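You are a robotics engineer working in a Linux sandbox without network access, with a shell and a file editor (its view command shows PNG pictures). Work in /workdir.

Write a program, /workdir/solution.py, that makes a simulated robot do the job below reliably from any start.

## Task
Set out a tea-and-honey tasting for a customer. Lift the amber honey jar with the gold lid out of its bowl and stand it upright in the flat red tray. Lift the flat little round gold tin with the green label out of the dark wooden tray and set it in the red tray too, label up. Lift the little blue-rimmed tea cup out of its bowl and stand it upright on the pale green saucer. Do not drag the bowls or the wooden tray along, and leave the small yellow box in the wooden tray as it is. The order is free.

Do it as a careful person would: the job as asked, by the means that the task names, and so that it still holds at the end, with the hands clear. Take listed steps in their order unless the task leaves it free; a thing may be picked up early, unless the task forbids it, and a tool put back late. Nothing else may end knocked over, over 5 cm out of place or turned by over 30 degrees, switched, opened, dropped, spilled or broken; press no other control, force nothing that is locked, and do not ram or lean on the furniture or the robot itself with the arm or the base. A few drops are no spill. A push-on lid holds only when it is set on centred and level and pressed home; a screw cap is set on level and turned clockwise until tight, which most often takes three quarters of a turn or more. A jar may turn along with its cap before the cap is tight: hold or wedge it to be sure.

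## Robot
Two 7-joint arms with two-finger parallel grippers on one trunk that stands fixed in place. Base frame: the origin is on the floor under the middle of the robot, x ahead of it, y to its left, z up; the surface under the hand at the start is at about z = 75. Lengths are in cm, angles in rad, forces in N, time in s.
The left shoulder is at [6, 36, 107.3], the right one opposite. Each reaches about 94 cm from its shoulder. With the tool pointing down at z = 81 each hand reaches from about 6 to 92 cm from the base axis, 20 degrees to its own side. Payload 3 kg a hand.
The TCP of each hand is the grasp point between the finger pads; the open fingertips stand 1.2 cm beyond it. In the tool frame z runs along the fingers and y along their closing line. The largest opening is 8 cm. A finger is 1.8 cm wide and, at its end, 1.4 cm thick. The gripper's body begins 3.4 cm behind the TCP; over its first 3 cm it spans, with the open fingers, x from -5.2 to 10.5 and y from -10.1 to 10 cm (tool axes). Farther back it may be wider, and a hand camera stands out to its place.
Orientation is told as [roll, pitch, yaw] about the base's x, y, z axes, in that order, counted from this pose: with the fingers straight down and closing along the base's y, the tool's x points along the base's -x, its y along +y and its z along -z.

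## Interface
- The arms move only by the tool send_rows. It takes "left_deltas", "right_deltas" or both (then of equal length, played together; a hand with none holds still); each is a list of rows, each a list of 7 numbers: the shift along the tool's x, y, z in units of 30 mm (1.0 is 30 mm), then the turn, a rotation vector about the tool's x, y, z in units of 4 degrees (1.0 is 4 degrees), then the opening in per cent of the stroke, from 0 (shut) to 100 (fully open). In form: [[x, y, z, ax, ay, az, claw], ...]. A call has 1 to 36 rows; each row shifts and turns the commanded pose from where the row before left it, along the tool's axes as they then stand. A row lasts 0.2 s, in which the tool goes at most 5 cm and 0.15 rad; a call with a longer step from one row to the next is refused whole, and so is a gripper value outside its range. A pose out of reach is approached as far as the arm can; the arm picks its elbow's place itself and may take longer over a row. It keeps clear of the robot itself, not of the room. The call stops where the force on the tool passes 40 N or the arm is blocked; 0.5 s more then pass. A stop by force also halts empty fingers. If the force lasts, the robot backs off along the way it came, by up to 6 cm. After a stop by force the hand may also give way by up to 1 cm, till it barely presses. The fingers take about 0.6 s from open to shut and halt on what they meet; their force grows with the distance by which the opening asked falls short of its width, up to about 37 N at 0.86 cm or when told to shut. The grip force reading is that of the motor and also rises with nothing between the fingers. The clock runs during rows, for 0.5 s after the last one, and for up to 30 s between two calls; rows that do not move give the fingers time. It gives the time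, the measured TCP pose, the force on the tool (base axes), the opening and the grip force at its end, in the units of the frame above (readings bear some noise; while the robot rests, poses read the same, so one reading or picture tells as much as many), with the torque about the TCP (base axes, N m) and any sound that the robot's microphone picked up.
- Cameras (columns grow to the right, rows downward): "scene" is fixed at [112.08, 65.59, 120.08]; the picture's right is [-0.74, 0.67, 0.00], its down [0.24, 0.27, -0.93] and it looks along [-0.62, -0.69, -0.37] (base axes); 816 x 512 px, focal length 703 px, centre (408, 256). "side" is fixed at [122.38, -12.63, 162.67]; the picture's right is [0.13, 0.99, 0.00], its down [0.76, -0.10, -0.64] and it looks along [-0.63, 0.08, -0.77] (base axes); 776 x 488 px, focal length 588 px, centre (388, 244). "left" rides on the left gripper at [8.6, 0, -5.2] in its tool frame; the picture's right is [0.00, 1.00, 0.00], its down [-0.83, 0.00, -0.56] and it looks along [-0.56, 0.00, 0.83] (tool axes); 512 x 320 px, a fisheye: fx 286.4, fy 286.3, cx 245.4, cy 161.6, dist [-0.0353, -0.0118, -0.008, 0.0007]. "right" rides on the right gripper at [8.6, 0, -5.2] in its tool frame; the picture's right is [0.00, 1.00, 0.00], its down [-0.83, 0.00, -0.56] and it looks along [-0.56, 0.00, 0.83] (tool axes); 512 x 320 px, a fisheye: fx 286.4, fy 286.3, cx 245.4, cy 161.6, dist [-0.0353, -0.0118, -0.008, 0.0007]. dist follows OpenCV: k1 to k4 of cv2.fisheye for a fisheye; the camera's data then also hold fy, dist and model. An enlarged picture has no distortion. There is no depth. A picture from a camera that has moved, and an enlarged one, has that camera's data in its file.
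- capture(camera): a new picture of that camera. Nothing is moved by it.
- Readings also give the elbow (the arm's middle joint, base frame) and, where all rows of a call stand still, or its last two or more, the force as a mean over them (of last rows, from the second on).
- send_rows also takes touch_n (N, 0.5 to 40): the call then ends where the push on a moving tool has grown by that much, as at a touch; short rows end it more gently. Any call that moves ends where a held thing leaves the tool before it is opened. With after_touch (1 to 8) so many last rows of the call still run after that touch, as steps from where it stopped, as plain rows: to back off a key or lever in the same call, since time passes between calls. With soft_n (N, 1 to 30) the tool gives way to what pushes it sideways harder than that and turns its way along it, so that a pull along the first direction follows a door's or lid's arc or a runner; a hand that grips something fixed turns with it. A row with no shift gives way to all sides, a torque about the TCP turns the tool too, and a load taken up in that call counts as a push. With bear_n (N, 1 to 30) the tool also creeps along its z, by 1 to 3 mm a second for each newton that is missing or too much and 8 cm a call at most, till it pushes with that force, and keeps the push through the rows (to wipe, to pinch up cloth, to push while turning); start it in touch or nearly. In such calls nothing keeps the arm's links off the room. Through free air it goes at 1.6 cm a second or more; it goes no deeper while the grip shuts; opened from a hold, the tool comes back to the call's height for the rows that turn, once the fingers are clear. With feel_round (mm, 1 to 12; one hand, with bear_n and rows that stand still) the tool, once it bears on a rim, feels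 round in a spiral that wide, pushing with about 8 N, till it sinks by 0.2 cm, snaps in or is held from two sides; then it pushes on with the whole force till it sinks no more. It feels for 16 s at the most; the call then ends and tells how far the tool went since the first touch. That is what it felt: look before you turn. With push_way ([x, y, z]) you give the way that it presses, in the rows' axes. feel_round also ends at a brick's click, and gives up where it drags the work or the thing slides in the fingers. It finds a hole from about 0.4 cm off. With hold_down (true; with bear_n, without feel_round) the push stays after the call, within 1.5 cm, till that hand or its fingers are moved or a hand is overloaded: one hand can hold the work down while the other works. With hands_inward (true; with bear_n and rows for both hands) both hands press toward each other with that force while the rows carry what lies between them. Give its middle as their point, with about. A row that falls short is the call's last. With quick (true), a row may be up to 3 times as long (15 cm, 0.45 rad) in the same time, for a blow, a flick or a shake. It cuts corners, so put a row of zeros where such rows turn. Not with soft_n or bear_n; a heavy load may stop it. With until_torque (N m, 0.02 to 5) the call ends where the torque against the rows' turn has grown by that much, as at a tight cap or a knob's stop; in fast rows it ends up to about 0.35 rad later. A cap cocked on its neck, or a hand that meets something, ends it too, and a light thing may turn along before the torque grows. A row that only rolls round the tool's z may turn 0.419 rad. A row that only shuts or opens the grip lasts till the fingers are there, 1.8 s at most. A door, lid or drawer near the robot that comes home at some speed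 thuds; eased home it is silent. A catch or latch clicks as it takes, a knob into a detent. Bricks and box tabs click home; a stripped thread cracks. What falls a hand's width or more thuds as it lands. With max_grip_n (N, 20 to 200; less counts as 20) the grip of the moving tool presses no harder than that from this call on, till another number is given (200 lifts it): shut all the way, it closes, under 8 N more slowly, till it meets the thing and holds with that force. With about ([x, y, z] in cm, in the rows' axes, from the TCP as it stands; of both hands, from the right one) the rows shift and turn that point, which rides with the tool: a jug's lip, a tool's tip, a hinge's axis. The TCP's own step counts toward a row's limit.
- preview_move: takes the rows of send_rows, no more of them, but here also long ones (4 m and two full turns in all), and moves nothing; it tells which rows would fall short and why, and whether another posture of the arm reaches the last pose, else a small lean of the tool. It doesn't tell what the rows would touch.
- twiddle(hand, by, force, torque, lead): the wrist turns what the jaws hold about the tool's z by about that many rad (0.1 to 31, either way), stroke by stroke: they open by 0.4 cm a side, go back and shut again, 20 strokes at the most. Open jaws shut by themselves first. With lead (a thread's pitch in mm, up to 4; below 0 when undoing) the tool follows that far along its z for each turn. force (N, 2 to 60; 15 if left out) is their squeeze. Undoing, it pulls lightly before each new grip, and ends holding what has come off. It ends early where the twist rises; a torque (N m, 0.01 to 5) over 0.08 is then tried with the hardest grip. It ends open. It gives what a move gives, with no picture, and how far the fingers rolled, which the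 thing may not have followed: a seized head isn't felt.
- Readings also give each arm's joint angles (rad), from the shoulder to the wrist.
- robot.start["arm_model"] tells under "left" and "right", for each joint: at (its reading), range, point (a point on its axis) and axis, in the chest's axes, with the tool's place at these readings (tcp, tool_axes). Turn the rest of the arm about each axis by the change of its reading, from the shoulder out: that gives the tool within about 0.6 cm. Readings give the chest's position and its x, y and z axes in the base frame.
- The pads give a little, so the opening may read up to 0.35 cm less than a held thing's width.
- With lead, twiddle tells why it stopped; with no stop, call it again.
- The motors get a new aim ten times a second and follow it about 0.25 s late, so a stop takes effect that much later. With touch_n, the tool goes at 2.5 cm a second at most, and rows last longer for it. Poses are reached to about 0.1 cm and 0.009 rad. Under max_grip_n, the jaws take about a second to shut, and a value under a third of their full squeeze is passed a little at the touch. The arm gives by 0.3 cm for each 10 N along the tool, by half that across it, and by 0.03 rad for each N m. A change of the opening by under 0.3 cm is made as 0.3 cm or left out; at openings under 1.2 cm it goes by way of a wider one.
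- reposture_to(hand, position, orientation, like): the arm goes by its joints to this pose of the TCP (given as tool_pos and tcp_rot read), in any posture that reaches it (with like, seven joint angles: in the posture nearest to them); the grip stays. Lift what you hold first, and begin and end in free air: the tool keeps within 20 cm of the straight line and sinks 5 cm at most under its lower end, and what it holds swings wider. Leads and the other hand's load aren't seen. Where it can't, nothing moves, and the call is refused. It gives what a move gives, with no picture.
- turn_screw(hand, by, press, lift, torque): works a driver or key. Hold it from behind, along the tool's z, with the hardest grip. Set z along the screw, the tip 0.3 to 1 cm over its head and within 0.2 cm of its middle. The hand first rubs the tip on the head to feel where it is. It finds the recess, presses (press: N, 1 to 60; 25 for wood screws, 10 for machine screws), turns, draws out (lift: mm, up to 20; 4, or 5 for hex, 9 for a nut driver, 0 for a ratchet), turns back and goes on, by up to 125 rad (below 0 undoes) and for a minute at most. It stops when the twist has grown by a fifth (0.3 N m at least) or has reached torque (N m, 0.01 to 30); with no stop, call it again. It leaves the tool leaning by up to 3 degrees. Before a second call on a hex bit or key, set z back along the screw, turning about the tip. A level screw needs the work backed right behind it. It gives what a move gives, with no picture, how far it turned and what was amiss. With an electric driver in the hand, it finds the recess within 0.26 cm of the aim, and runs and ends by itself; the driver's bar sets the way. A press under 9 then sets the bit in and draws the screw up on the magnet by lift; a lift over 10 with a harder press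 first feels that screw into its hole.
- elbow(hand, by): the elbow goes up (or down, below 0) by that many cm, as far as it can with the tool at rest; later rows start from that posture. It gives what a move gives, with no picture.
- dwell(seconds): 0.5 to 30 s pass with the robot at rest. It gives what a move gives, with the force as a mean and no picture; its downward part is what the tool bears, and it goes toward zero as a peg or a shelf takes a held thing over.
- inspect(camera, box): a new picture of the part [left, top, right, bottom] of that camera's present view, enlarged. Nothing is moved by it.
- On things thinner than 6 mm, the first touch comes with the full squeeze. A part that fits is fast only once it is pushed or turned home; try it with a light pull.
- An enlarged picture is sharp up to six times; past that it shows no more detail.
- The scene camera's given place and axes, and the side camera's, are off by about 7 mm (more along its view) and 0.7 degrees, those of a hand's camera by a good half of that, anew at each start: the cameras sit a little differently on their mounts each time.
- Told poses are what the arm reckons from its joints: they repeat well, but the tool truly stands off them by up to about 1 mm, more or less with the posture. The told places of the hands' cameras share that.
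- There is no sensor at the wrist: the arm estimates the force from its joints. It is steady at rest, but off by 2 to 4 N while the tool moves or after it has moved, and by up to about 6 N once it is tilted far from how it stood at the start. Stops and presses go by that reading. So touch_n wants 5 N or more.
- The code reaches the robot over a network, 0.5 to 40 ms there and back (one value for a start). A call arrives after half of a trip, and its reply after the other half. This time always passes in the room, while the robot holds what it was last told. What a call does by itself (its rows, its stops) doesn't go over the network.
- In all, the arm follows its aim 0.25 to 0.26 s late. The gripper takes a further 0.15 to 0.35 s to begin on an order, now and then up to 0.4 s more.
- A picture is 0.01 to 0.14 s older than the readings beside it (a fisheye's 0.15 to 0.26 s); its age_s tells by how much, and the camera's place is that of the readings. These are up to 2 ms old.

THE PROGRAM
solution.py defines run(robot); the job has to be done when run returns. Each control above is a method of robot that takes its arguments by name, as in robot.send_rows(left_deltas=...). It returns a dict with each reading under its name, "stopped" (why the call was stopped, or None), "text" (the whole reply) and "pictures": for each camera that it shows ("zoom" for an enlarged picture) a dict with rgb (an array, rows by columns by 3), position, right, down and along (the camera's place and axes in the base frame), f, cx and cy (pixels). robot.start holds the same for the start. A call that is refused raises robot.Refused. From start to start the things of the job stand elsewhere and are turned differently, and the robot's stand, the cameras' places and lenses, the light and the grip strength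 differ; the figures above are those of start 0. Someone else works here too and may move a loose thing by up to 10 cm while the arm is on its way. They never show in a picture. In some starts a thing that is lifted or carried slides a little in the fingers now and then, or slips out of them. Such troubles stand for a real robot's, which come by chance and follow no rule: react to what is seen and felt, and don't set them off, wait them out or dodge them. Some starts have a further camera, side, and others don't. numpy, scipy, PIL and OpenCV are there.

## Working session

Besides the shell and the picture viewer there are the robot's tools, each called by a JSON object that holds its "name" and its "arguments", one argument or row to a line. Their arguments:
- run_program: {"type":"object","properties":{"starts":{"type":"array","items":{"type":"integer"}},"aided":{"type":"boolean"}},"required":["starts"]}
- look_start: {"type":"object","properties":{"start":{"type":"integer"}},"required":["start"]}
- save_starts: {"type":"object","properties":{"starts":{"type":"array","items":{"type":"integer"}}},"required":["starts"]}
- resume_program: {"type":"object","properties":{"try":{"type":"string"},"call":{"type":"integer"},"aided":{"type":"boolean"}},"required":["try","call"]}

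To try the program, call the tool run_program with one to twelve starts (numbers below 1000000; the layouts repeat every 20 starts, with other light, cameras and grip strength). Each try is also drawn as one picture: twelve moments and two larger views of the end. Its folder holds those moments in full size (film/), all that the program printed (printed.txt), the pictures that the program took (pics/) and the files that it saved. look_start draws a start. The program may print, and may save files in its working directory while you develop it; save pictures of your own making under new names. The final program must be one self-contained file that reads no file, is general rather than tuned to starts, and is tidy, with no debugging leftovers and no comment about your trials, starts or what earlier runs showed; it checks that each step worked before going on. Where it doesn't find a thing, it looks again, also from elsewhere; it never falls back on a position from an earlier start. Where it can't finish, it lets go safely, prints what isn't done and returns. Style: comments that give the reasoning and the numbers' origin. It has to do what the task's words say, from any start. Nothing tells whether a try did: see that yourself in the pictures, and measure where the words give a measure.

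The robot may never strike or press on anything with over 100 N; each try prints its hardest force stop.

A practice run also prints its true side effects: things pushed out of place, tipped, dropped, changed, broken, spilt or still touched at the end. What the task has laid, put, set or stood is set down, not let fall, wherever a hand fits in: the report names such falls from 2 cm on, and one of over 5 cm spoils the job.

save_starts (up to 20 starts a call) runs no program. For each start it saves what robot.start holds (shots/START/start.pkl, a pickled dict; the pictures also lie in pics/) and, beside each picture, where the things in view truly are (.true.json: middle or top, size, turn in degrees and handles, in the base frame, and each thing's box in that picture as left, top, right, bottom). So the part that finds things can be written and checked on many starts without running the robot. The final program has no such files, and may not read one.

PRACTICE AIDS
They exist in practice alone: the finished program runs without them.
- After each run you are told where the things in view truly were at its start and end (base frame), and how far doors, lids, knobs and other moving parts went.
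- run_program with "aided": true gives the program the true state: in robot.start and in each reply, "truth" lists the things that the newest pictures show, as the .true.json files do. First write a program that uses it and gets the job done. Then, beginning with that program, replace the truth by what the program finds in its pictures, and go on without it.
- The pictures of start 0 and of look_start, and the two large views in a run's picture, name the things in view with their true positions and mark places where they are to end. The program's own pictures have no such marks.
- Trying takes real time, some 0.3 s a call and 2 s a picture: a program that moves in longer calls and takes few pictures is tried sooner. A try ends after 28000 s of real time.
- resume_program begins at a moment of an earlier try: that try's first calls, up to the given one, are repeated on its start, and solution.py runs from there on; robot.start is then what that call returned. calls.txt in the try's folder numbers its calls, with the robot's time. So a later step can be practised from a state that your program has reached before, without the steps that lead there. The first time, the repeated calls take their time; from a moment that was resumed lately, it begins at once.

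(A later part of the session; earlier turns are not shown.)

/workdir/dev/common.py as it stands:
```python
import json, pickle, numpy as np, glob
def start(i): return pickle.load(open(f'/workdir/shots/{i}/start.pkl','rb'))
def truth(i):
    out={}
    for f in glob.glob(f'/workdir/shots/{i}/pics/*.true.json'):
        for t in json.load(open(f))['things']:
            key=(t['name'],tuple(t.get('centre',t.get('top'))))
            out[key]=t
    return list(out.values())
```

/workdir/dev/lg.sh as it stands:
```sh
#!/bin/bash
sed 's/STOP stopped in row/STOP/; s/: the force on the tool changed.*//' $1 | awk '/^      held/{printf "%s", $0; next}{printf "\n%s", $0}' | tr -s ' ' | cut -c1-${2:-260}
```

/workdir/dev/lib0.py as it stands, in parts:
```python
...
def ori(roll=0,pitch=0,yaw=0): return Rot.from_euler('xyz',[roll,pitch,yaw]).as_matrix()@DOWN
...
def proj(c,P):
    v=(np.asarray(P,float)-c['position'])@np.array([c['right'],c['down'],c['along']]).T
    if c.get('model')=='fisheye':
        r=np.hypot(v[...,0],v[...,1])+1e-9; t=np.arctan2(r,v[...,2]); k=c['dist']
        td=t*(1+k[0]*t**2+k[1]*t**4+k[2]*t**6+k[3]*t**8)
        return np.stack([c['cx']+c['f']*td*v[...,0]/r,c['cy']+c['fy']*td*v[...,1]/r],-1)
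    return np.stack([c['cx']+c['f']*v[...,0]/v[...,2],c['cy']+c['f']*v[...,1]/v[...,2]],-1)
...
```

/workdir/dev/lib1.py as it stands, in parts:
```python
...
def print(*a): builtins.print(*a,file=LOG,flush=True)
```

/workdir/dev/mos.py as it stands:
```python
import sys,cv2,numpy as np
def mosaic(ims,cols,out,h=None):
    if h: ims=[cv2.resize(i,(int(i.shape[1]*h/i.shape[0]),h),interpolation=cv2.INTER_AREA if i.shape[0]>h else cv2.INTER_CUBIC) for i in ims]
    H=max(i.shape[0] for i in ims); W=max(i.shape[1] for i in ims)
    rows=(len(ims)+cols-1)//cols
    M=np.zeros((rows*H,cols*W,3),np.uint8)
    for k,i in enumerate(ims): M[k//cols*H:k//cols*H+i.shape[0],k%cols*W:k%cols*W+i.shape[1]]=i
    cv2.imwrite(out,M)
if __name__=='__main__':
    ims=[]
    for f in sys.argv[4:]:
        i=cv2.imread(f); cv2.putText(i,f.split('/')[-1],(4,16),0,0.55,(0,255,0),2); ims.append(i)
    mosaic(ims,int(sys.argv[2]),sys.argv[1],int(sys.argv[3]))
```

```bash
cd /workdir && for s in 3 5; do echo == $s; bash dev/lg.sh runs/009_start$s/log.txt 200 | grep -v '^pads\|^tin[01]\|^jar[01]\|^cup[01]' | sed -n 11,15p; done; for s in 0 1 2 3 4 5 7 12; do grep "held honey" runs/009_start$s/log.txt | sed -n 3p; done; bash dev/lg.sh runs/009_start1/log.txt 170 | grep "held tea cup"
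python dev/mos.py dev/v1.png 3 320 runs/009_start1/p_{survey_left,tinc,tinheld,jarc,jarheld,jarheld2,end_left,survey_right,cupc,cupheld,cupheld2,cupheld3}.png
python dev/mos.py dev/v2.png 6 256 runs/009_start{2,4}/p_{tin0,tin1,jar0,jar1,cup0,cup1,end_jar,end_tin,end_cup,pads0_left,pads0_right,pads0_right}.png
```

```text
== 3
go [75. 22.3 77.1] l t 22.1 [74.94, 22.27, 77.03] F [1.3, -0.2, 1.0] w 7.0 g 0.1 
grip 0 l t 23.7 [74.94, 22.26, 77.04] F [1.2, -0.3, 0.9] w 5.12 g 21.6 held sample tea tin [ 0.1 0. -0.1] tilt 0
go [75. 22.3 81.5] l t 24.8 [75.03, 22.34, 81.51] F [0.5, 0.2, -1.6] w 5.12 g 22.1 held sample tea tin [ 0.1 0.1 -0.1] tilt 1
go [78. -3. 81.5] l t 27.8 [77.96, -3.05, 81.49] F [0.9, 0.5, 1.2] w 0.0 g 7.5 STOP 13 (left hand): the held thing left the tool; the commanded pose is now the measured one held sample tea tin [-0.5 2
go [77.96 -3.05 95. ] l t 30.3 [77.98, -3.05, 94.96] F [0.1, 0.8, 0.2] w 7.99 g 0.0 
== 5
go [70. 17.3 77.1] l t 21.8 [70.03, 17.26, 77.14] F [0.9, 1.1, 1.4] w 6.99 g 0.0 
grip 0 l t 23.4 [70.03, 17.26, 77.12] F [1.1, 1.4, 1.4] w 5.1 g 41.1 held sample tea tin [-0. 0. -0.2] tilt 0
go [70. 17.3 81.5] l t 24.7 [70.02, 17.4, 81.45] F [1.2, -0.1, 1.0] w 1.48 g 0.2 STOP 3 (left hand): the held thing left the tool; the commanded pose is now the measured one held sample tea tin [-0.1 
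go [73. -8. 81.5] l t 27.8 [72.93, -7.97, 81.49] F [0.7, -0.7, 0.7] w 0.0 g 31.9 held sample tea tin [-3. 25.1 -4.6] tilt 0
go [72.93 -7.97 95. ] l t 30.3 [72.98, -8.07, 94.99] F [1.5, 0.4, -0.4] w 8.0 g 0.1 
      held honey jar [ 0.   0.1 -2.2] tilt 1
      held honey jar [ 0.   0.  -2.2] tilt 0
      held honey jar [ 0.  -0.  -2.2] tilt 1
      held honey jar [-0.1  0.1 -2.8] tilt 0
      held honey jar [ 0.   0.1 -2.1] tilt 1
      held honey jar [ 0.1  0.1 -2.7] tilt 0
      held honey jar [-0.1  0.  -2.2] tilt 0
      held honey jar [ 0.  -0.1 -2.2] tilt 0
go [ 70.77 -20.72 79.6 ] r t 70.7 [70.78, -20.77, 79.57] F [2.2, -0.3, 0.8] w 2.12 g 0.1 held tea cup [ 0.2 0.1 -1.7] tilt 3
go [ 71. -20.7 86. ] r t 72.2 [70.92, -20.67, 85.94] F [1.2, 0.5, -0.9] w 2.16 g 0.0 held tea cup [ 0.2 0.1 -1.7] tilt 3
go [ 70.6 -54.7 86. ] r t 76.2 [70.52, -54.72, 86.15] F [1.0, 0.2, -0.1] w 2.2 g 0.1 held tea cup [ 0.3 0. -1.7] tilt 3
go [ 70.6 -54.7 81.5] r t 77.9 [70.58, -54.74, 81.43] F [-0.7, 0.9, -0.5] w 2.2 g 0.1 held tea cup [ 0.2 -0.1 -1.7] tilt 3
go [ 70.6 -54.7 78.8] r t 81.0 [70.62, -54.72, 80.13] F [0.9, 2.2, 1.3] w 2.24 g 0.0 STOP 13 (right hand) held tea cup [ 0.2 0. -1.7] tilt 3
grip 1.3 r t 82.1 [70.61, -54.72, 80.12] F [1.0, 1.9, 0.9] w 1.24 g 0.1 held tea cup [ 0.3 0. -1.8] tilt 0
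```

View /workdir/dev/v1.png

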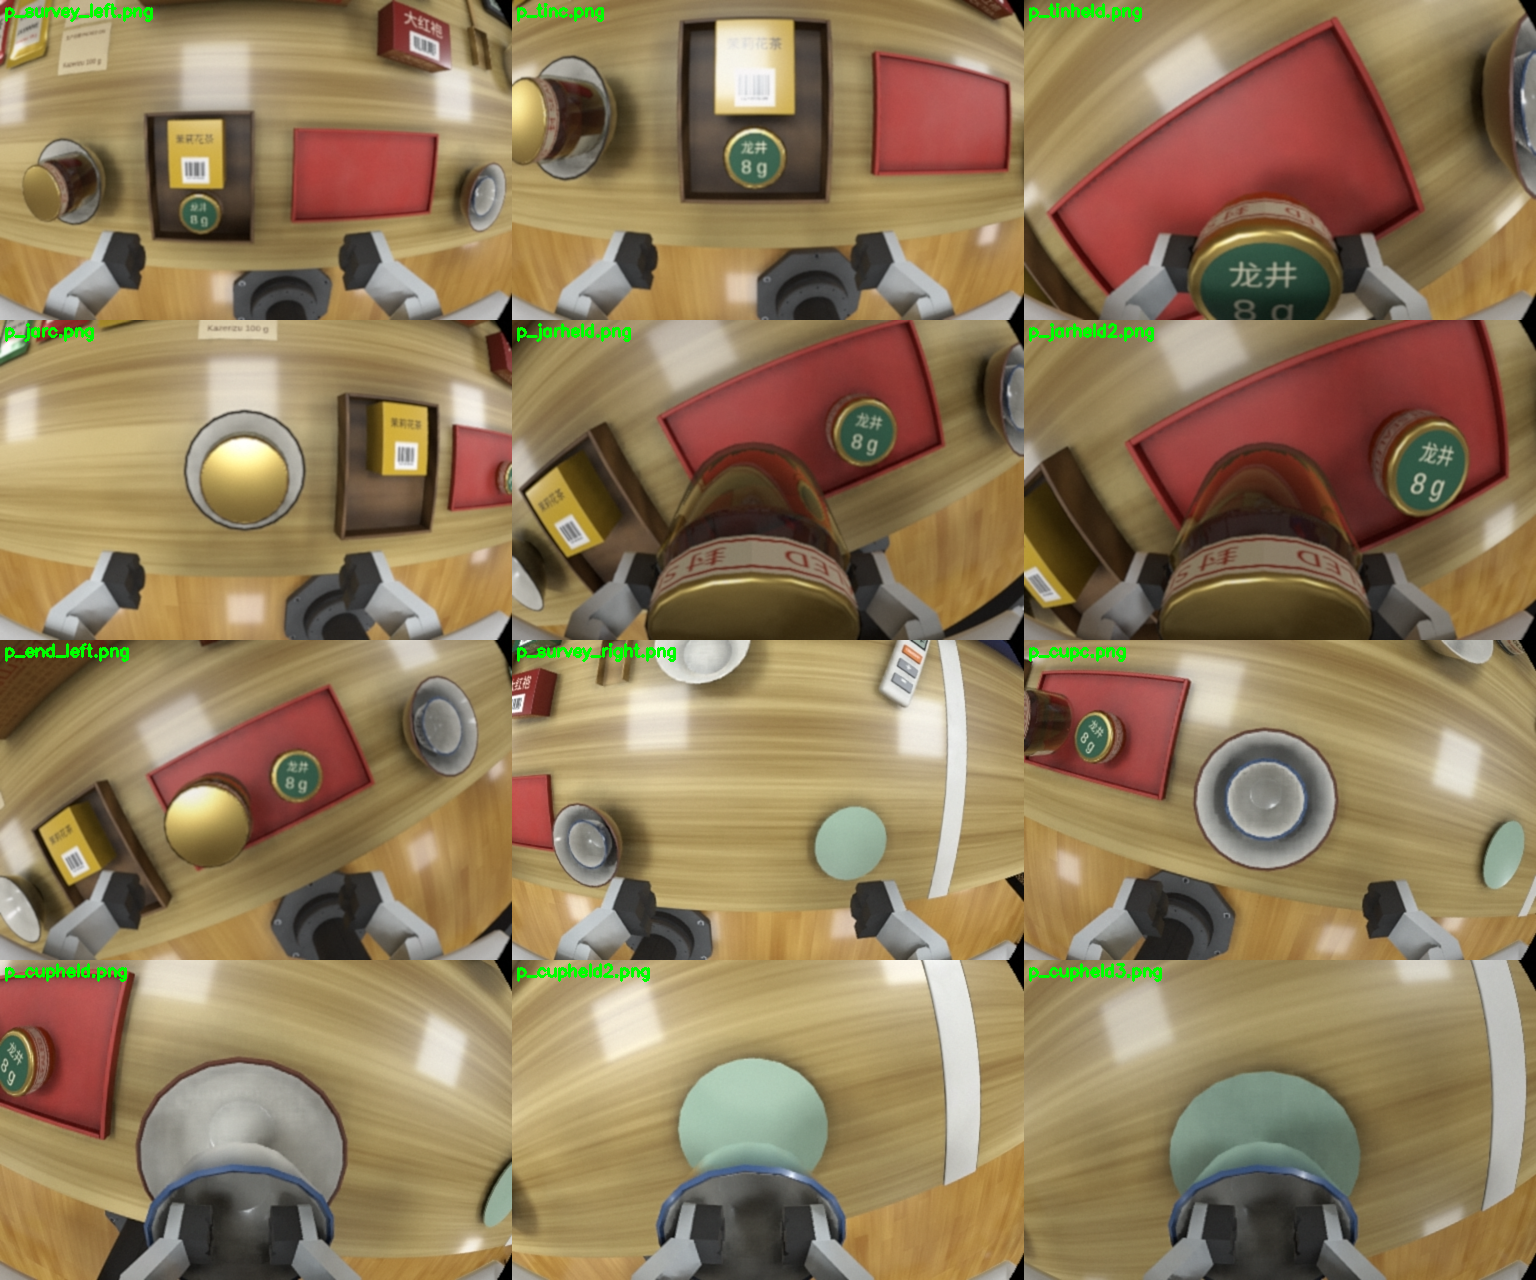

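View /workdir/dev/v2.png

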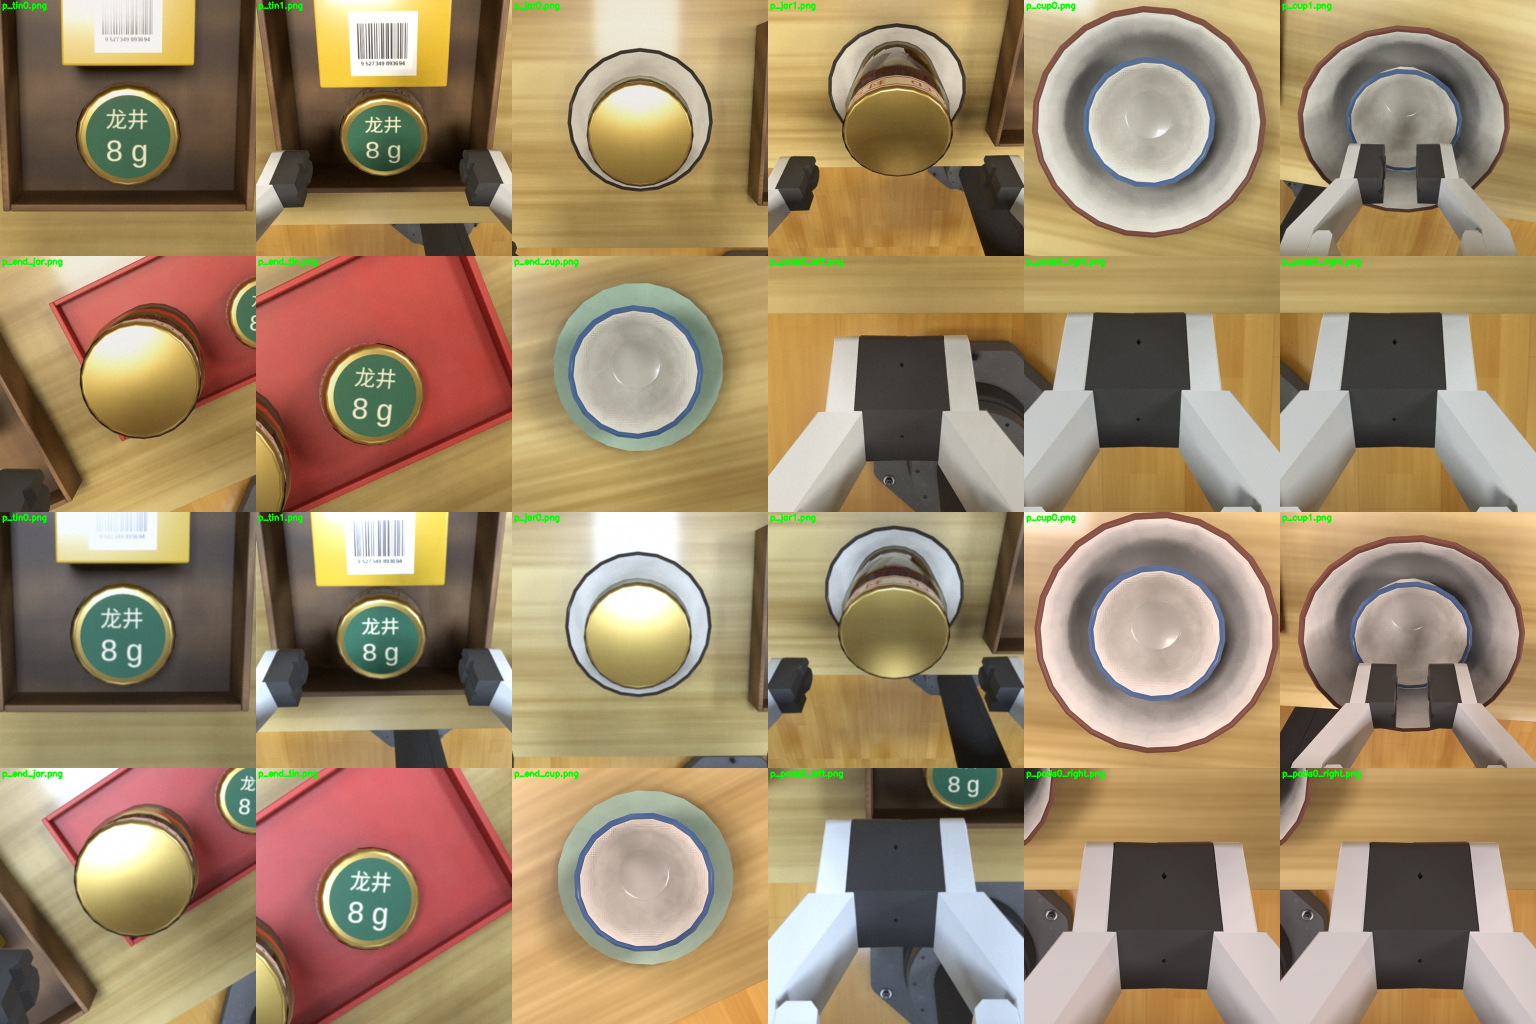

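```bash
cd /workdir
cat > dev/col.py <<'E'
import sys,glob,pickle,numpy as np,cv2
sys.path.insert(0,'dev'); from lib0 import proj
def load(f): return pickle.load(open(f,'rb'))
def samp(d,P,g=1):
    u=proj(d,P); H,W=d['rgb'].shape[:2]; ok=(u[:,0]>1)&(u[:,0]<W-2)&(u[:,1]>1)&(u[:,1]<(H-2 if H>400 else 225))
    im=cv2.GaussianBlur(d['rgb'].astype(np.float32),(0,0),1.0)*g
    return im[u[ok,1].round().astype(int),u[ok,0].round().astype(int)]
rng=np.random.default_rng(0)
def disc(c,z,r0,r1,n=300):
    a=rng.uniform(0,6.28,n); r=np.sqrt(rng.uniform(r0**2,r1**2,n)); return np.c_[c[0]+r*np.cos(a),c[1]+r*np.sin(a),np.full(n,z)]
def rect(c,z,a,b,n=300): return np.c_[c[0]+rng.uniform(-a,a,n),c[1]+rng.uniform(-b,b,n),np.full(n,z)]
out={}
for run in sorted(glob.glob('runs/00[79]_*')):
    for h,tags in(('left',['survey_left','tinc','tin0','tin1','jarc','jar0','jar1','tinheld']),('right',['survey_right','cupc','cup0','cup1','cupheld2','cupheld3'])):
        d=load(f'{run}/p_survey_{h}.pkl'); tab=np.median(samp(d,rect([77,d['position'][1]],75,11,25,3000)),0); g=np.array([170,150,100])/tab
        out.setdefault('raw table',[]).append(tab[None])
        for t in tags:
            try: d=load(f'{run}/p_{t}.pkl')
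            except: continue
            T={x['name']+(str(x['centre'][1]>0) if x['name']=='tea bowl' else ''):x.get('centre') for x in d['truth']}
            def add(k,n,f):
                if n in T: out.setdefault(k,[]).append(samp(d,f(T[n]),g))
            if t in('survey_left','tinc','tin0','tin1'):
                add('label','sample tea tin',lambda c:disc(c,78.4,1.0,1.6)); add('box','tea sample box',lambda c:rect(np.add(c,[0,2.2,0]),79.9,3,.3)); add('wood','tin tray',lambda c:rect(np.add(c,[0,-5,0]),77,7,.8)); add('boxside','tea sample box',lambda c:rect(np.add(c,[-3.75,0,0]),79,0,2) if run<'runs/008' else np.zeros((0,3)))
            if t in('survey_left','tinc','tinheld'): add('red','void card tray',lambda c:rect(np.add(c,[3,0,0]),75.4,2,9)); add('table','void card tray',lambda c:rect(np.add(c,[10,0,0]),75,3,19))
            if t in('survey_left','jarc','jar0','jar1'): add('lid','honey jar',lambda c:disc(c,86.4,0,2.6))
            if t=='survey_left': add('amber','honey jar',lambda c:rect(np.add(c,[0,-3.5,0]),83,1.5,0))
            if t in('survey_right','cupc','cup0'): add('bowl','tea bowlFalse',lambda c:disc(c,80.5,4.2,4.8)); add('table','tea cup',lambda c:rect(np.add(c,[10,0,0]),75,3,3))
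            if t in('survey_right','cupheld2','cupheld3'): add('saucer','saucer',lambda c:disc(np.add(c,[2,0,0]),76.2,0,2.3))
            if t in('survey_right','cupc','cup0','cup1') and 'tea cup' in T:
                c=T['tea cup']; r=np.linspace(2.5,4,40); v=[]
                for a in np.linspace(-2,2,20):
                    s=samp(d,np.c_[c[0]+r*np.cos(a),c[1]+r*np.sin(a),r*0+80],g)
                    if len(s)==40: v.append(s[np.argmax(s[:,2]/s[:,0])])
                if v: out.setdefault('rim '+t,[]).append(np.array(v))
for k,v in out.items():
    v=np.concatenate(v)+4; L=np.log(v); q=lambda x:np.percentile(x,[2,15,50,85,98]).round(2)
    print(f'{k:16s} light',q(v.mean(1)/144),'red',q(L[:,0]-L[:,1]),'blue',q(L[:,2]-L[:,1]))
E
python dev/col.py
```

```text
raw table        light [0.75 0.82 0.98 1.12 1.22] red [0.08 0.12 0.18 0.28 0.34] blue [-0.47 -0.43 -0.39 -0.36 -0.31]
label            light [0.51 0.63 0.79 1.13 1.78] red [-0.7  -0.63 -0.52 -0.26 -0.09] blue [-0.43 -0.25 -0.2  -0.14 -0.07]
box              light [0.98 1.18 1.4  1.86 2.12] red [-0.19 -0.13  0.    0.08  0.14] blue [-1.11 -1.01 -0.71 -0.09  0.02]
wood             light [0.17 0.33 0.56 0.69 0.83] red [-0.08 -0.    0.07  0.18  0.31] blue [-0.59 -0.42 -0.18 -0.11 -0.06]
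boxside          light [0.4  0.48 0.59 0.68 1.18] red [-0.01  0.08  0.14  0.17  0.2 ] blue [-1.44 -1.31 -1.06 -0.86 -0.75]
red              light [0.59 0.79 0.91 0.98 1.06] red [0.4  0.53 0.67 0.8  0.92] blue [-0.22 -0.08 -0.04 -0.01  0.02]
table            light [0.75 0.94 1.07 1.26 1.73] red [-0.11 -0.01  0.08  0.14  0.18] blue [-0.54 -0.46 -0.36 -0.13 -0.04]
lid              light [0.62 0.75 0.95 1.57 2.03] red [-0.16 -0.04  0.04  0.09  0.14] blue [-0.68 -0.61 -0.56 -0.45 -0.05]
amber            light [0.24 0.28 0.39 1.01 1.46] red [-0.17 -0.02  0.22  0.38  0.62] blue [-0.72 -0.56 -0.32 -0.07  0.01]
bowl             light [0.34 0.63 1.03 1.27 1.48] red [-0.01 -0.    0.01  0.02  0.2 ] blue [-0.16 -0.09 -0.06 -0.04 -0.02]
saucer           light [0.37 0.8  1.11 1.27 1.7 ] red [-0.24 -0.17 -0.15 -0.12 -0.01] blue [-0.18 -0.16 -0.13 -0.07  0.04]
rim survey_right light [0.49 0.64 0.75 0.9  1.09] red [-0.09 -0.07 -0.04 -0.02  0.01] blue [-0.04  0.    0.04  0.09  0.13]
rim cup0         light [0.69 0.73 0.8  0.88 0.97] red [-0.29 -0.25 -0.23 -0.2  -0.03] blue [-0.03  0.22  0.27  0.3   0.33]
rim cup1         light [0.43 0.62 0.7  0.82 1.25] red [-0.28 -0.26 -0.21 -0.13  0.01] blue [-0.07  0.16  0.26  0.31  0.33]
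rim cupc         light [0.5  0.59 0.65 0.7  0.75] red [-0.15 -0.14 -0.12 -0.1  -0.08] blue [0.07 0.12 0.16 0.19 0.2 ]
```

```bash
cd /workdir && cat > dev/pads.py <<'E'
# measure pad corners in all pad pictures, mean model on plane x=0.9
import sys,glob,pickle,numpy as np,cv2
sys.path.insert(0,'dev'); from lib0 import proj,ori; from mos import mosaic
ims=[]
for f in sorted(glob.glob('runs/009_*/p_pads0_*.pkl'))[:12]:
    d=pickle.load(open(f,'rb')); h=f.split('_')[-1][:-4]; p=np.array(d['read'][h+'_tool_pos']); R=ori(*d['read'][h+'_tcp_rot'])
    y,z=np.meshgrid(np.arange(-2.4,2.4,.02),np.arange(2.4,-3.2,-.02)); P=np.stack([0*y+.9,y,z],-1)@R.T+p
    u=proj(d,P).astype(np.float32); m=cv2.remap(d['rgb'],u[...,0],u[...,1],cv2.INTER_LINEAR)[:,:,::-1].copy()
    for yy in(-.87,.87): cv2.line(m,(int((yy+2.4)/.02),60),(int((yy+2.4)/.02),152),(0,0,255))
    ims.append(m); print(np.round(R.T@(np.array(d['position'])-p),3),np.round(R.T@d['along'],4),d['position'],d['along']) if len(ims)<3 else 0
mosaic(ims,6,'dev/v1.png')
E
python dev/pads.py
```

```text
[ 8.626  0.033 -5.246] [-0.5629 -0.001   0.8265] [ 81.54  16.99 109.65] [-0.1573  0.0032 -0.9875]
[ 8.564 -0.075 -5.186] [-0.5627 -0.0016  0.8267] [ 81.42 -41.95 109.63] [-1.570e-01  7.000e-04 -9.876e-01]
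```

View /workdir/dev/v1.png

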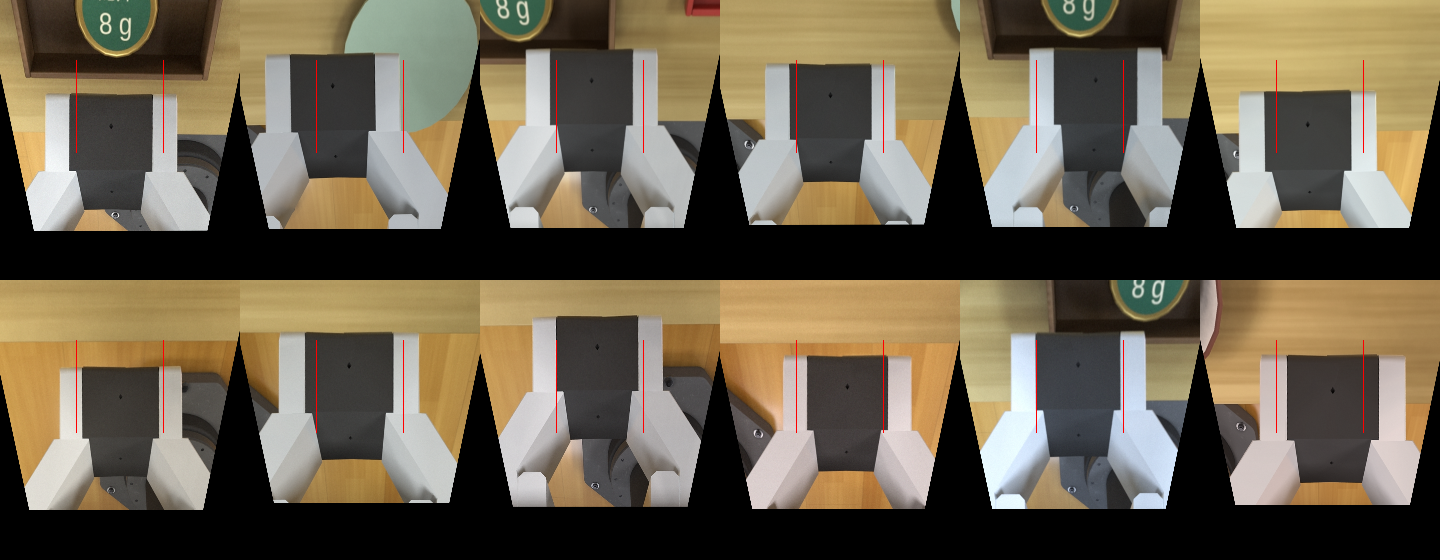

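```bash
cd /workdir && python - <<'E'
import sys; sys.path.insert(0,'dev')
from common import *; from lib0 import ori
M=[];A=[]
for i in range(20):
    s=start(i)
    for h in('left','right'):
        c=s['pictures'][h]; R=ori(*s[h+'_tcp_rot']); M.append(R.T@(np.array(c['position'])-s[h+'_tool_pos'])); A.append(R.T@c['along'])
print(np.mean(M,0),np.std(M,0),np.mean(A,0),np.std(A,0), {k:v for k,v in c.items() if k!='rgb'}, [k for k in s])
E
cat > dev/cal.py <<'E'
# bundle: per (run,hand) camera error from circles with truth + pad edges; global pad/circle model
import sys,glob,pickle,numpy as np,cv2
sys.path.insert(0,'dev'); from lib0 import proj,ori,Rot
from scipy.optimize import least_squares
from scipy.ndimage import gaussian_filter1d as gf
MOUNT=np.array([8.62,0,-5.2]); AX=np.array([[0,1,0],[-.8269,0,-.5623],[-.5623,0,.8269]])
def load(f):
    d=pickle.load(open(f,'rb')); A=np.array([d['right'],d['down'],d['along']]); d['R']=A.T@AX; d['p']=d['position']-d['R']@MOUNT
    d['L']=np.log(cv2.GaussianBlur(d['rgb'].astype(np.float32),(0,0),1.0)+4); d['I']=np.exp(d['L']).mean(2); return d
def cam(d,e):
    Q=d['R']@Rot.from_rotvec(e[3:]).as_matrix()@d['R'].T
    return dict(f=d['f'],cx=d['cx'],cy=d['cy'],position=d['position']+d['R']@e[:3],right=Q@d['right'],down=Q@d['down'],along=Q@d['along'])
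def samp(c,im,P): u=proj(c,P).astype(np.float32); return cv2.remap(im,u[...,0],u[...,1],cv2.INTER_LINEAR,borderMode=cv2.BORDER_REPLICATE)
def padmodel(g):
    w,zt,xf=g[0],g[1],.9
    P=[[xf,s*w,z] for s in(-1,1) for z in np.linspace(-.1,1,10)]+[[xf,y,zt] for y in np.r_[-.7:-.2:5j,.2:.7:5j]]
    N=[[0,s,0] for s in(-1,1) for z in range(10)]+[[0,0,1]]*10
    return np.array(P,float),np.array(N,float)
a=np.linspace(0,2*np.pi,48,endpoint=False); U=np.c_[np.cos(a),np.sin(a),0*a]
G0=np.array([.83,1.2,2.05,78.4,3.2,79.9,3.25,86.2])
def model(d,kind,g):
    if kind=='pads': P,N=padmodel(g); return P@d['R'].T+d['p'],N@d['R'].T
    n,i={'tin':('sample tea tin',2),'cup':('tea cup',4),'jar':('honey jar',6)}[kind]
    t=[t for t in d['truth'] if t['name']==n][0]; c=np.array(t['centre']); z0={'tin':78.4,'cup':80,'jar':86.4}[kind]
    return np.r_[c[:2],g[i+1]+t['foot_top_z'][1]-z0]+g[i]*U,U
def edges(d,kind,e,g,reach):
    P,N=model(d,kind,g); c=cam(d,e); s=np.linspace(-reach,reach,81); X=P[:,None]+N[:,None]*s[:,None]; L=d['L']
    if kind=='pads': r=np.gradient(gf(samp(c,np.sqrt(d['I']),X),1),axis=1)
    if kind=='tin': r=np.gradient(gf(samp(c,L[...,0]-L[...,1],X),1),axis=1)+np.gradient(gf(samp(c,L[...,0]-L[...,2],X),1),axis=1)
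    if kind=='cup': r=gf(samp(c,L[...,2]-L[...,0],X),.07/(s[1]-s[0]))
    if kind=='jar': r=-np.gradient(gf(samp(c,d['I'],X),1),axis=1)
    seen=proj(c,P+N*s[r.argmax(1)][:,None]); T=np.cross(N,[0,0,1] if kind!='pads' else d['R'][:,0]); t=proj(c,P+.01*T)-proj(c,P); n=t[:,::-1]*[1,-1]; n/=np.linalg.norm(n,axis=1)[:,None]
    ok=np.ones(len(P),bool)
    if kind=='jar': v=c['position']-P; ok=(v*N).sum(1)/np.linalg.norm(v,axis=1)<.05
    if kind=='cup': ok=r.max(1)>np.median(r.max(1))-.15
    return seen,n*ok[:,None]*(np.linalg.norm(P-c['position'],axis=1)/c['f'])[:,None]
sets=[]
for run in sorted(glob.glob('runs/00[79]_*')):
    for h,tags in(('left',['pads0_left','tin0','tin1','jar0','jar1','end_tin']),('right',['pads0_right','cup0','cup1','end_cup'])):
        if '007' in run: tags=[tags[0].replace('0','1')]+tags[1:-1]
        if '007' in run and h=='left': continue
        try: ds=[(load(f'{run}/p_{t}.pkl'),'pads' if 'pads' in t else t[-3:] if 'end' in t else t[:3]) for t in tags]
        except FileNotFoundError: continue
        d=ds[0][0]; y,z=np.meshgrid(np.arange(-2.4,2.41,.04),np.arange(-1.6,2.61,.04)); m=samp(d,np.log(d['I']),np.stack([0*y+.9,y,z],-1)@d['R'].T+d['p'])
        ky,kz=np.meshgrid(np.arange(-1.2,1.21,.04),np.arange(-1,1.01,.04)); k=np.where((abs(ky)<.83)&(kz<.7),-1.,1.); k[k>0]/=(k>0).sum(); k[k<0]/=(k<0).sum()
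        i=cv2.filter2D(m,-1,k).argmax(); e=np.r_[0,-y.flat[i],.5-z.flat[i],0,0,0]
        for it,reach in enumerate((.25,.3,.15)):
            use=ds[:1] if it==0 else ds
            obs=[edges(d,k,e,G0,reach) for d,k in use]
            f=lambda e,g=G0,use=use,obs=obs:np.concatenate([((proj(cam(d,e),model(d,k,g)[0])-o[0])*o[1]).sum(1)*(3 if k=='pads' else 1) for (d,k),o in zip(use,obs)]+[e[3:]*5])
            e=least_squares(f,e,loss='cauchy',f_scale=.05).x
        sets.append([run[5:]+h[0],e,f]); 
from scipy.sparse import lil_matrix
n=len(sets); F=lambda x:np.concatenate([s[2](x[8+6*i:14+6*i],x[:8]) for i,s in enumerate(sets)]+[(x[:8]-G0)*[0,0,0,3,0,.2,0,.2]]+[x[8:].reshape(-1,6)[:,:3].ravel()*.08])
x=np.r_[G0,np.concatenate([s[1] for s in sets])]; S=lil_matrix((len(F(x)),len(x))); S[:,:8]=1; r=0
for i,s in enumerate(sets): m=len(s[2](s[1])); S[r:r+m,8+6*i:14+6*i]=1; r+=m
for i in range(n): S[r+8+3*i:r+11+3*i,8+6*i:14+6*i]=1
x=least_squares(F,x,jac_sparsity=S,loss='soft_l1',f_scale=.05,x_scale='jac',max_nfev=40).x
print(x[:8].round(3)); E=x[8:].reshape(-1,6); E[:,3:]*=57.3; print('mean',E.mean(0).round(2),'sd',E.std(0).round(2))
for i,s in enumerate(sets): print(s[0],E[i].round(2),np.median(abs(s[2](E[i]/[1,1,1,57.3,57.3,57.3],x[:8]))).round(3))
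E
time python dev/cal.py
```

```text
[ 8.63975348e+00 -6.86108796e-03 -5.19306073e+00] [0.04701397 0.05588658 0.03583827] [-5.62294366e-01 -1.35536487e-04  8.26941842e-01] [0.00095953 0.00089922 0.00064073] {'position': array([ 40.51, -31.61, 108.23]), 'right': array([-3.e-04,  1.e+00,  8.e-04]), 'down': array([ 8.272e-01, -3.000e-04,  5.619e-01]), 'along': array([ 5.619e-01,  8.000e-04, -8.272e-01]), 'f': 286.4, 'cx': 245.4, 'cy': 161.6, 'fy': 286.3, 'dist': array([-0.0353, -0.0118, -0.008 ,  0.0007]), 'model': 'fisheye', 'age_s': 0.193} ['stopped', 'text', 'time_s', 'left_tool_pos', 'left_tcp_rot', 'left_force', 'left_ft_torque', 'left_width', 'left_grasp_force', 'left_joint angles', 'left_elbow', 'right_tool_pos', 'right_tcp_rot', 'right_force', 'right_ft_torque', 'right_width', 'right_grasp_force', 'right_joint angles', 'right_elbow', 'chest position', 'chest axes', 'pictures', 'arm_model']
[ 0.827  1.042  2.074 78.338  3.127 79.83   3.131 86.451]
mean [-0.12 -0.03  0.15  0.06  0.06 -0.14] sd [0.36 0.25 0.39 0.53 0.66 1.05]
007_start1r [ 0.08  0.06 -0.17 -0.02  0.5  -0.61] 0.01
007_start12r [-0.51  0.13  0.74 -1.07  0.42 -0.61] 0.025
007_start16r [ 0.36  0.15  0.2   1.03 -0.79  0.78] 0.048
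007_start18r [-0.29  0.12  0.54  0.64  2.28  0.8 ] 0.022
007_start19r [-0.   -0.01 -0.    0.09  0.24 -0.57] 0.021
007_start3r [ 0.02  0.02 -0.02  0.23  0.59  1.14] 0.03
007_start7r [-0.73 -0.25  0.29 -0.15  1.17  0.6 ] 0.031
007_start9r [-0.2  -0.41  0.01  1.35 -0.09 -3.27] 0.018
009_start0l [-0.03  0.31  0.47  0.67  0.07  0.27] 0.023
009_start0r [-0.19  0.2  -0.22 -0.83  0.27 -1.28] 0.027
009_start1l [ 0.01  0.16 -0.35 -0.53 -0.1   0.5 ] 0.013
009_start1r [ 0.26 -0.04  0.   -0.13 -0.89 -1.24] 0.037
009_start12l [ 0.01 -0.36 -0.24  0.13 -0.26 -0.6 ] 0.024
009_start12r [-0.38  0.38  0.68 -0.24  0.22  0.74] 0.019
009_start2l [ 0.6  -0.12 -0.09 -0.48 -0.13 -0.07] 0.033
009_start2r [-0.39  0.39  0.13 -0.05  0.04  1.04] 0.021
009_start3l [ 0.25 -0.01 -0.7  -0.12 -0.43 -0.58] 0.017
009_start3r [ 0.18 -0.17 -0.08  0.21  0.25 -0.26] 0.023
009_start4l [-0.19 -0.15  0.38  0.01 -0.24 -1.45] 0.062
009_start4r [-0.65 -0.02  0.88  0.28 -0.8   0.93] 0.04
009_start5l [-0.38 -0.08  0.72 -0.36  0.28 -0.24] 0.022
009_start5r [ 0.44 -0.05 -0.27  0.4  -0.1   1.36] 0.02
009_start7l [-0.6  -0.75  0.28  0.04 -0.57 -1.07] 0.02
009_start7r [-0.54 -0.24  0.46  0.22 -0.46  0.42] 0.036
real	0m5.833s
user	0m5.035s
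sys	0m0.716s
```

```bash
cd /workdir && python - <<'E'
import glob,re,os
for r in sorted(glob.glob('runs/00[4-9]_*')):
    f=r+'/log.txt' if os.path.exists(r+'/log.txt') else r+'/printed.txt'
    L=open(f).read().split('\n'); out=[]
    for n in('sample tea tin','honey jar','tea cup'):
        s=[]
        for i,l in enumerate(L):
            if 'held '+n in l:
                j=i
                while L[j].startswith('   '): j-=1
                z=float(re.findall(r'-?\d+\.\d*',l)[2]); m=re.search(r' t (\S+) .* w (\S+) g (\S+)',L[j]); s.append((z,float(m[1]),m[2],m[3],l.split()[-1]))
        s=s[:-1] if len(s)>4 else s
        if s and max(abs(x[0]-s[0][0]) for x in s)>.35 and not('004' in r and n=='tea cup') and abs(s[0][0])<2.6: print(r[5:],n[-3:],' | '.join('t%.1f z%.1f w%s g%s tilt%s'%(x[1]-s[0][1],x[0],*x[2:]) for x in s))
E
```

```text
004_start3 jar t0.0 z-2.4 w7.06 g21.9 tilt0 | t1.5 z-2.4 w7.06 g21.8 tilt1 | t3.6 z-3.4 w7.0 g20.8 tilt0 | t6.1 z-3.4 w7.0 g20.8 tilt1 | t7.4 z-3.4 w7.0 g21.0 tilt1 | t9.1 z-3.4 w7.0 g20.5 tilt1
004_start4 tin t0.0 z-0.0 w5.11 g24.1 tilt0 | t1.1 z-0.0 w5.11 g23.9 tilt1 | t2.8 z-3.2 w5.23 g0.1 tilt38 | t3.4 z-3.8 w0.55 g0.0 tilt17 | t6.1 z-1.3 w0.0 g13.3 tilt17 | t8.5 z0.4 w0.0 g13.1 tilt17
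004_start4 jar t0.0 z-2.4 w7.06 g23.9 tilt0 | t1.4 z-2.4 w7.06 g23.9 tilt0 | t4.2 z-5.2 w6.38 g24.0 tilt2 | t7.4 z-5.1 w6.38 g24.0 tilt3 | t8.8 z-5.2 w6.38 g24.0 tilt2 | t9.8 z-5.2 w6.38 g23.9 tilt2
006_start4 tin t0.0 z-0.0 w5.11 g23.5 tilt0 | t1.4 z-0.0 w5.11 g23.5 tilt0 | t4.3 z-5.2 w2.69 g0.0 tilt0
007_start3 tin t0.0 z0.0 w5.12 g22.0 tilt0 | t1.3 z0.1 w5.12 g21.7 tilt1 | t4.0 z-4.5 w5.21 g0.2 tilt15
009_start3 tin t0.0 z-0.1 w5.12 g21.6 tilt0 | t1.1 z-0.1 w5.12 g22.1 tilt1 | t4.1 z-4.6 w0.0 g7.5 tilt0
009_start3 jar t0.0 z-2.2 w7.06 g21.8 tilt0 | t1.5 z-2.8 w7.03 g21.3 tilt1 | t5.6 z-2.8 w7.03 g22.1 tilt0 | t12.4 z-2.8 w7.03 g21.3 tilt0
009_start5 tin t0.0 z-0.2 w5.1 g41.1 tilt0 | t1.3 z-4.5 w1.48 g0.2 tilt0 | t4.4 z-4.6 w0.0 g31.9 tilt0
009_start5 jar t0.0 z-2.2 w7.05 g41.0 tilt0 | t1.6 z-2.2 w7.05 g40.9 tilt1 | t5.7 z-2.7 w6.99 g38.4 tilt0 | t12.5 z-2.7 w6.99 g38.5 tilt0
```

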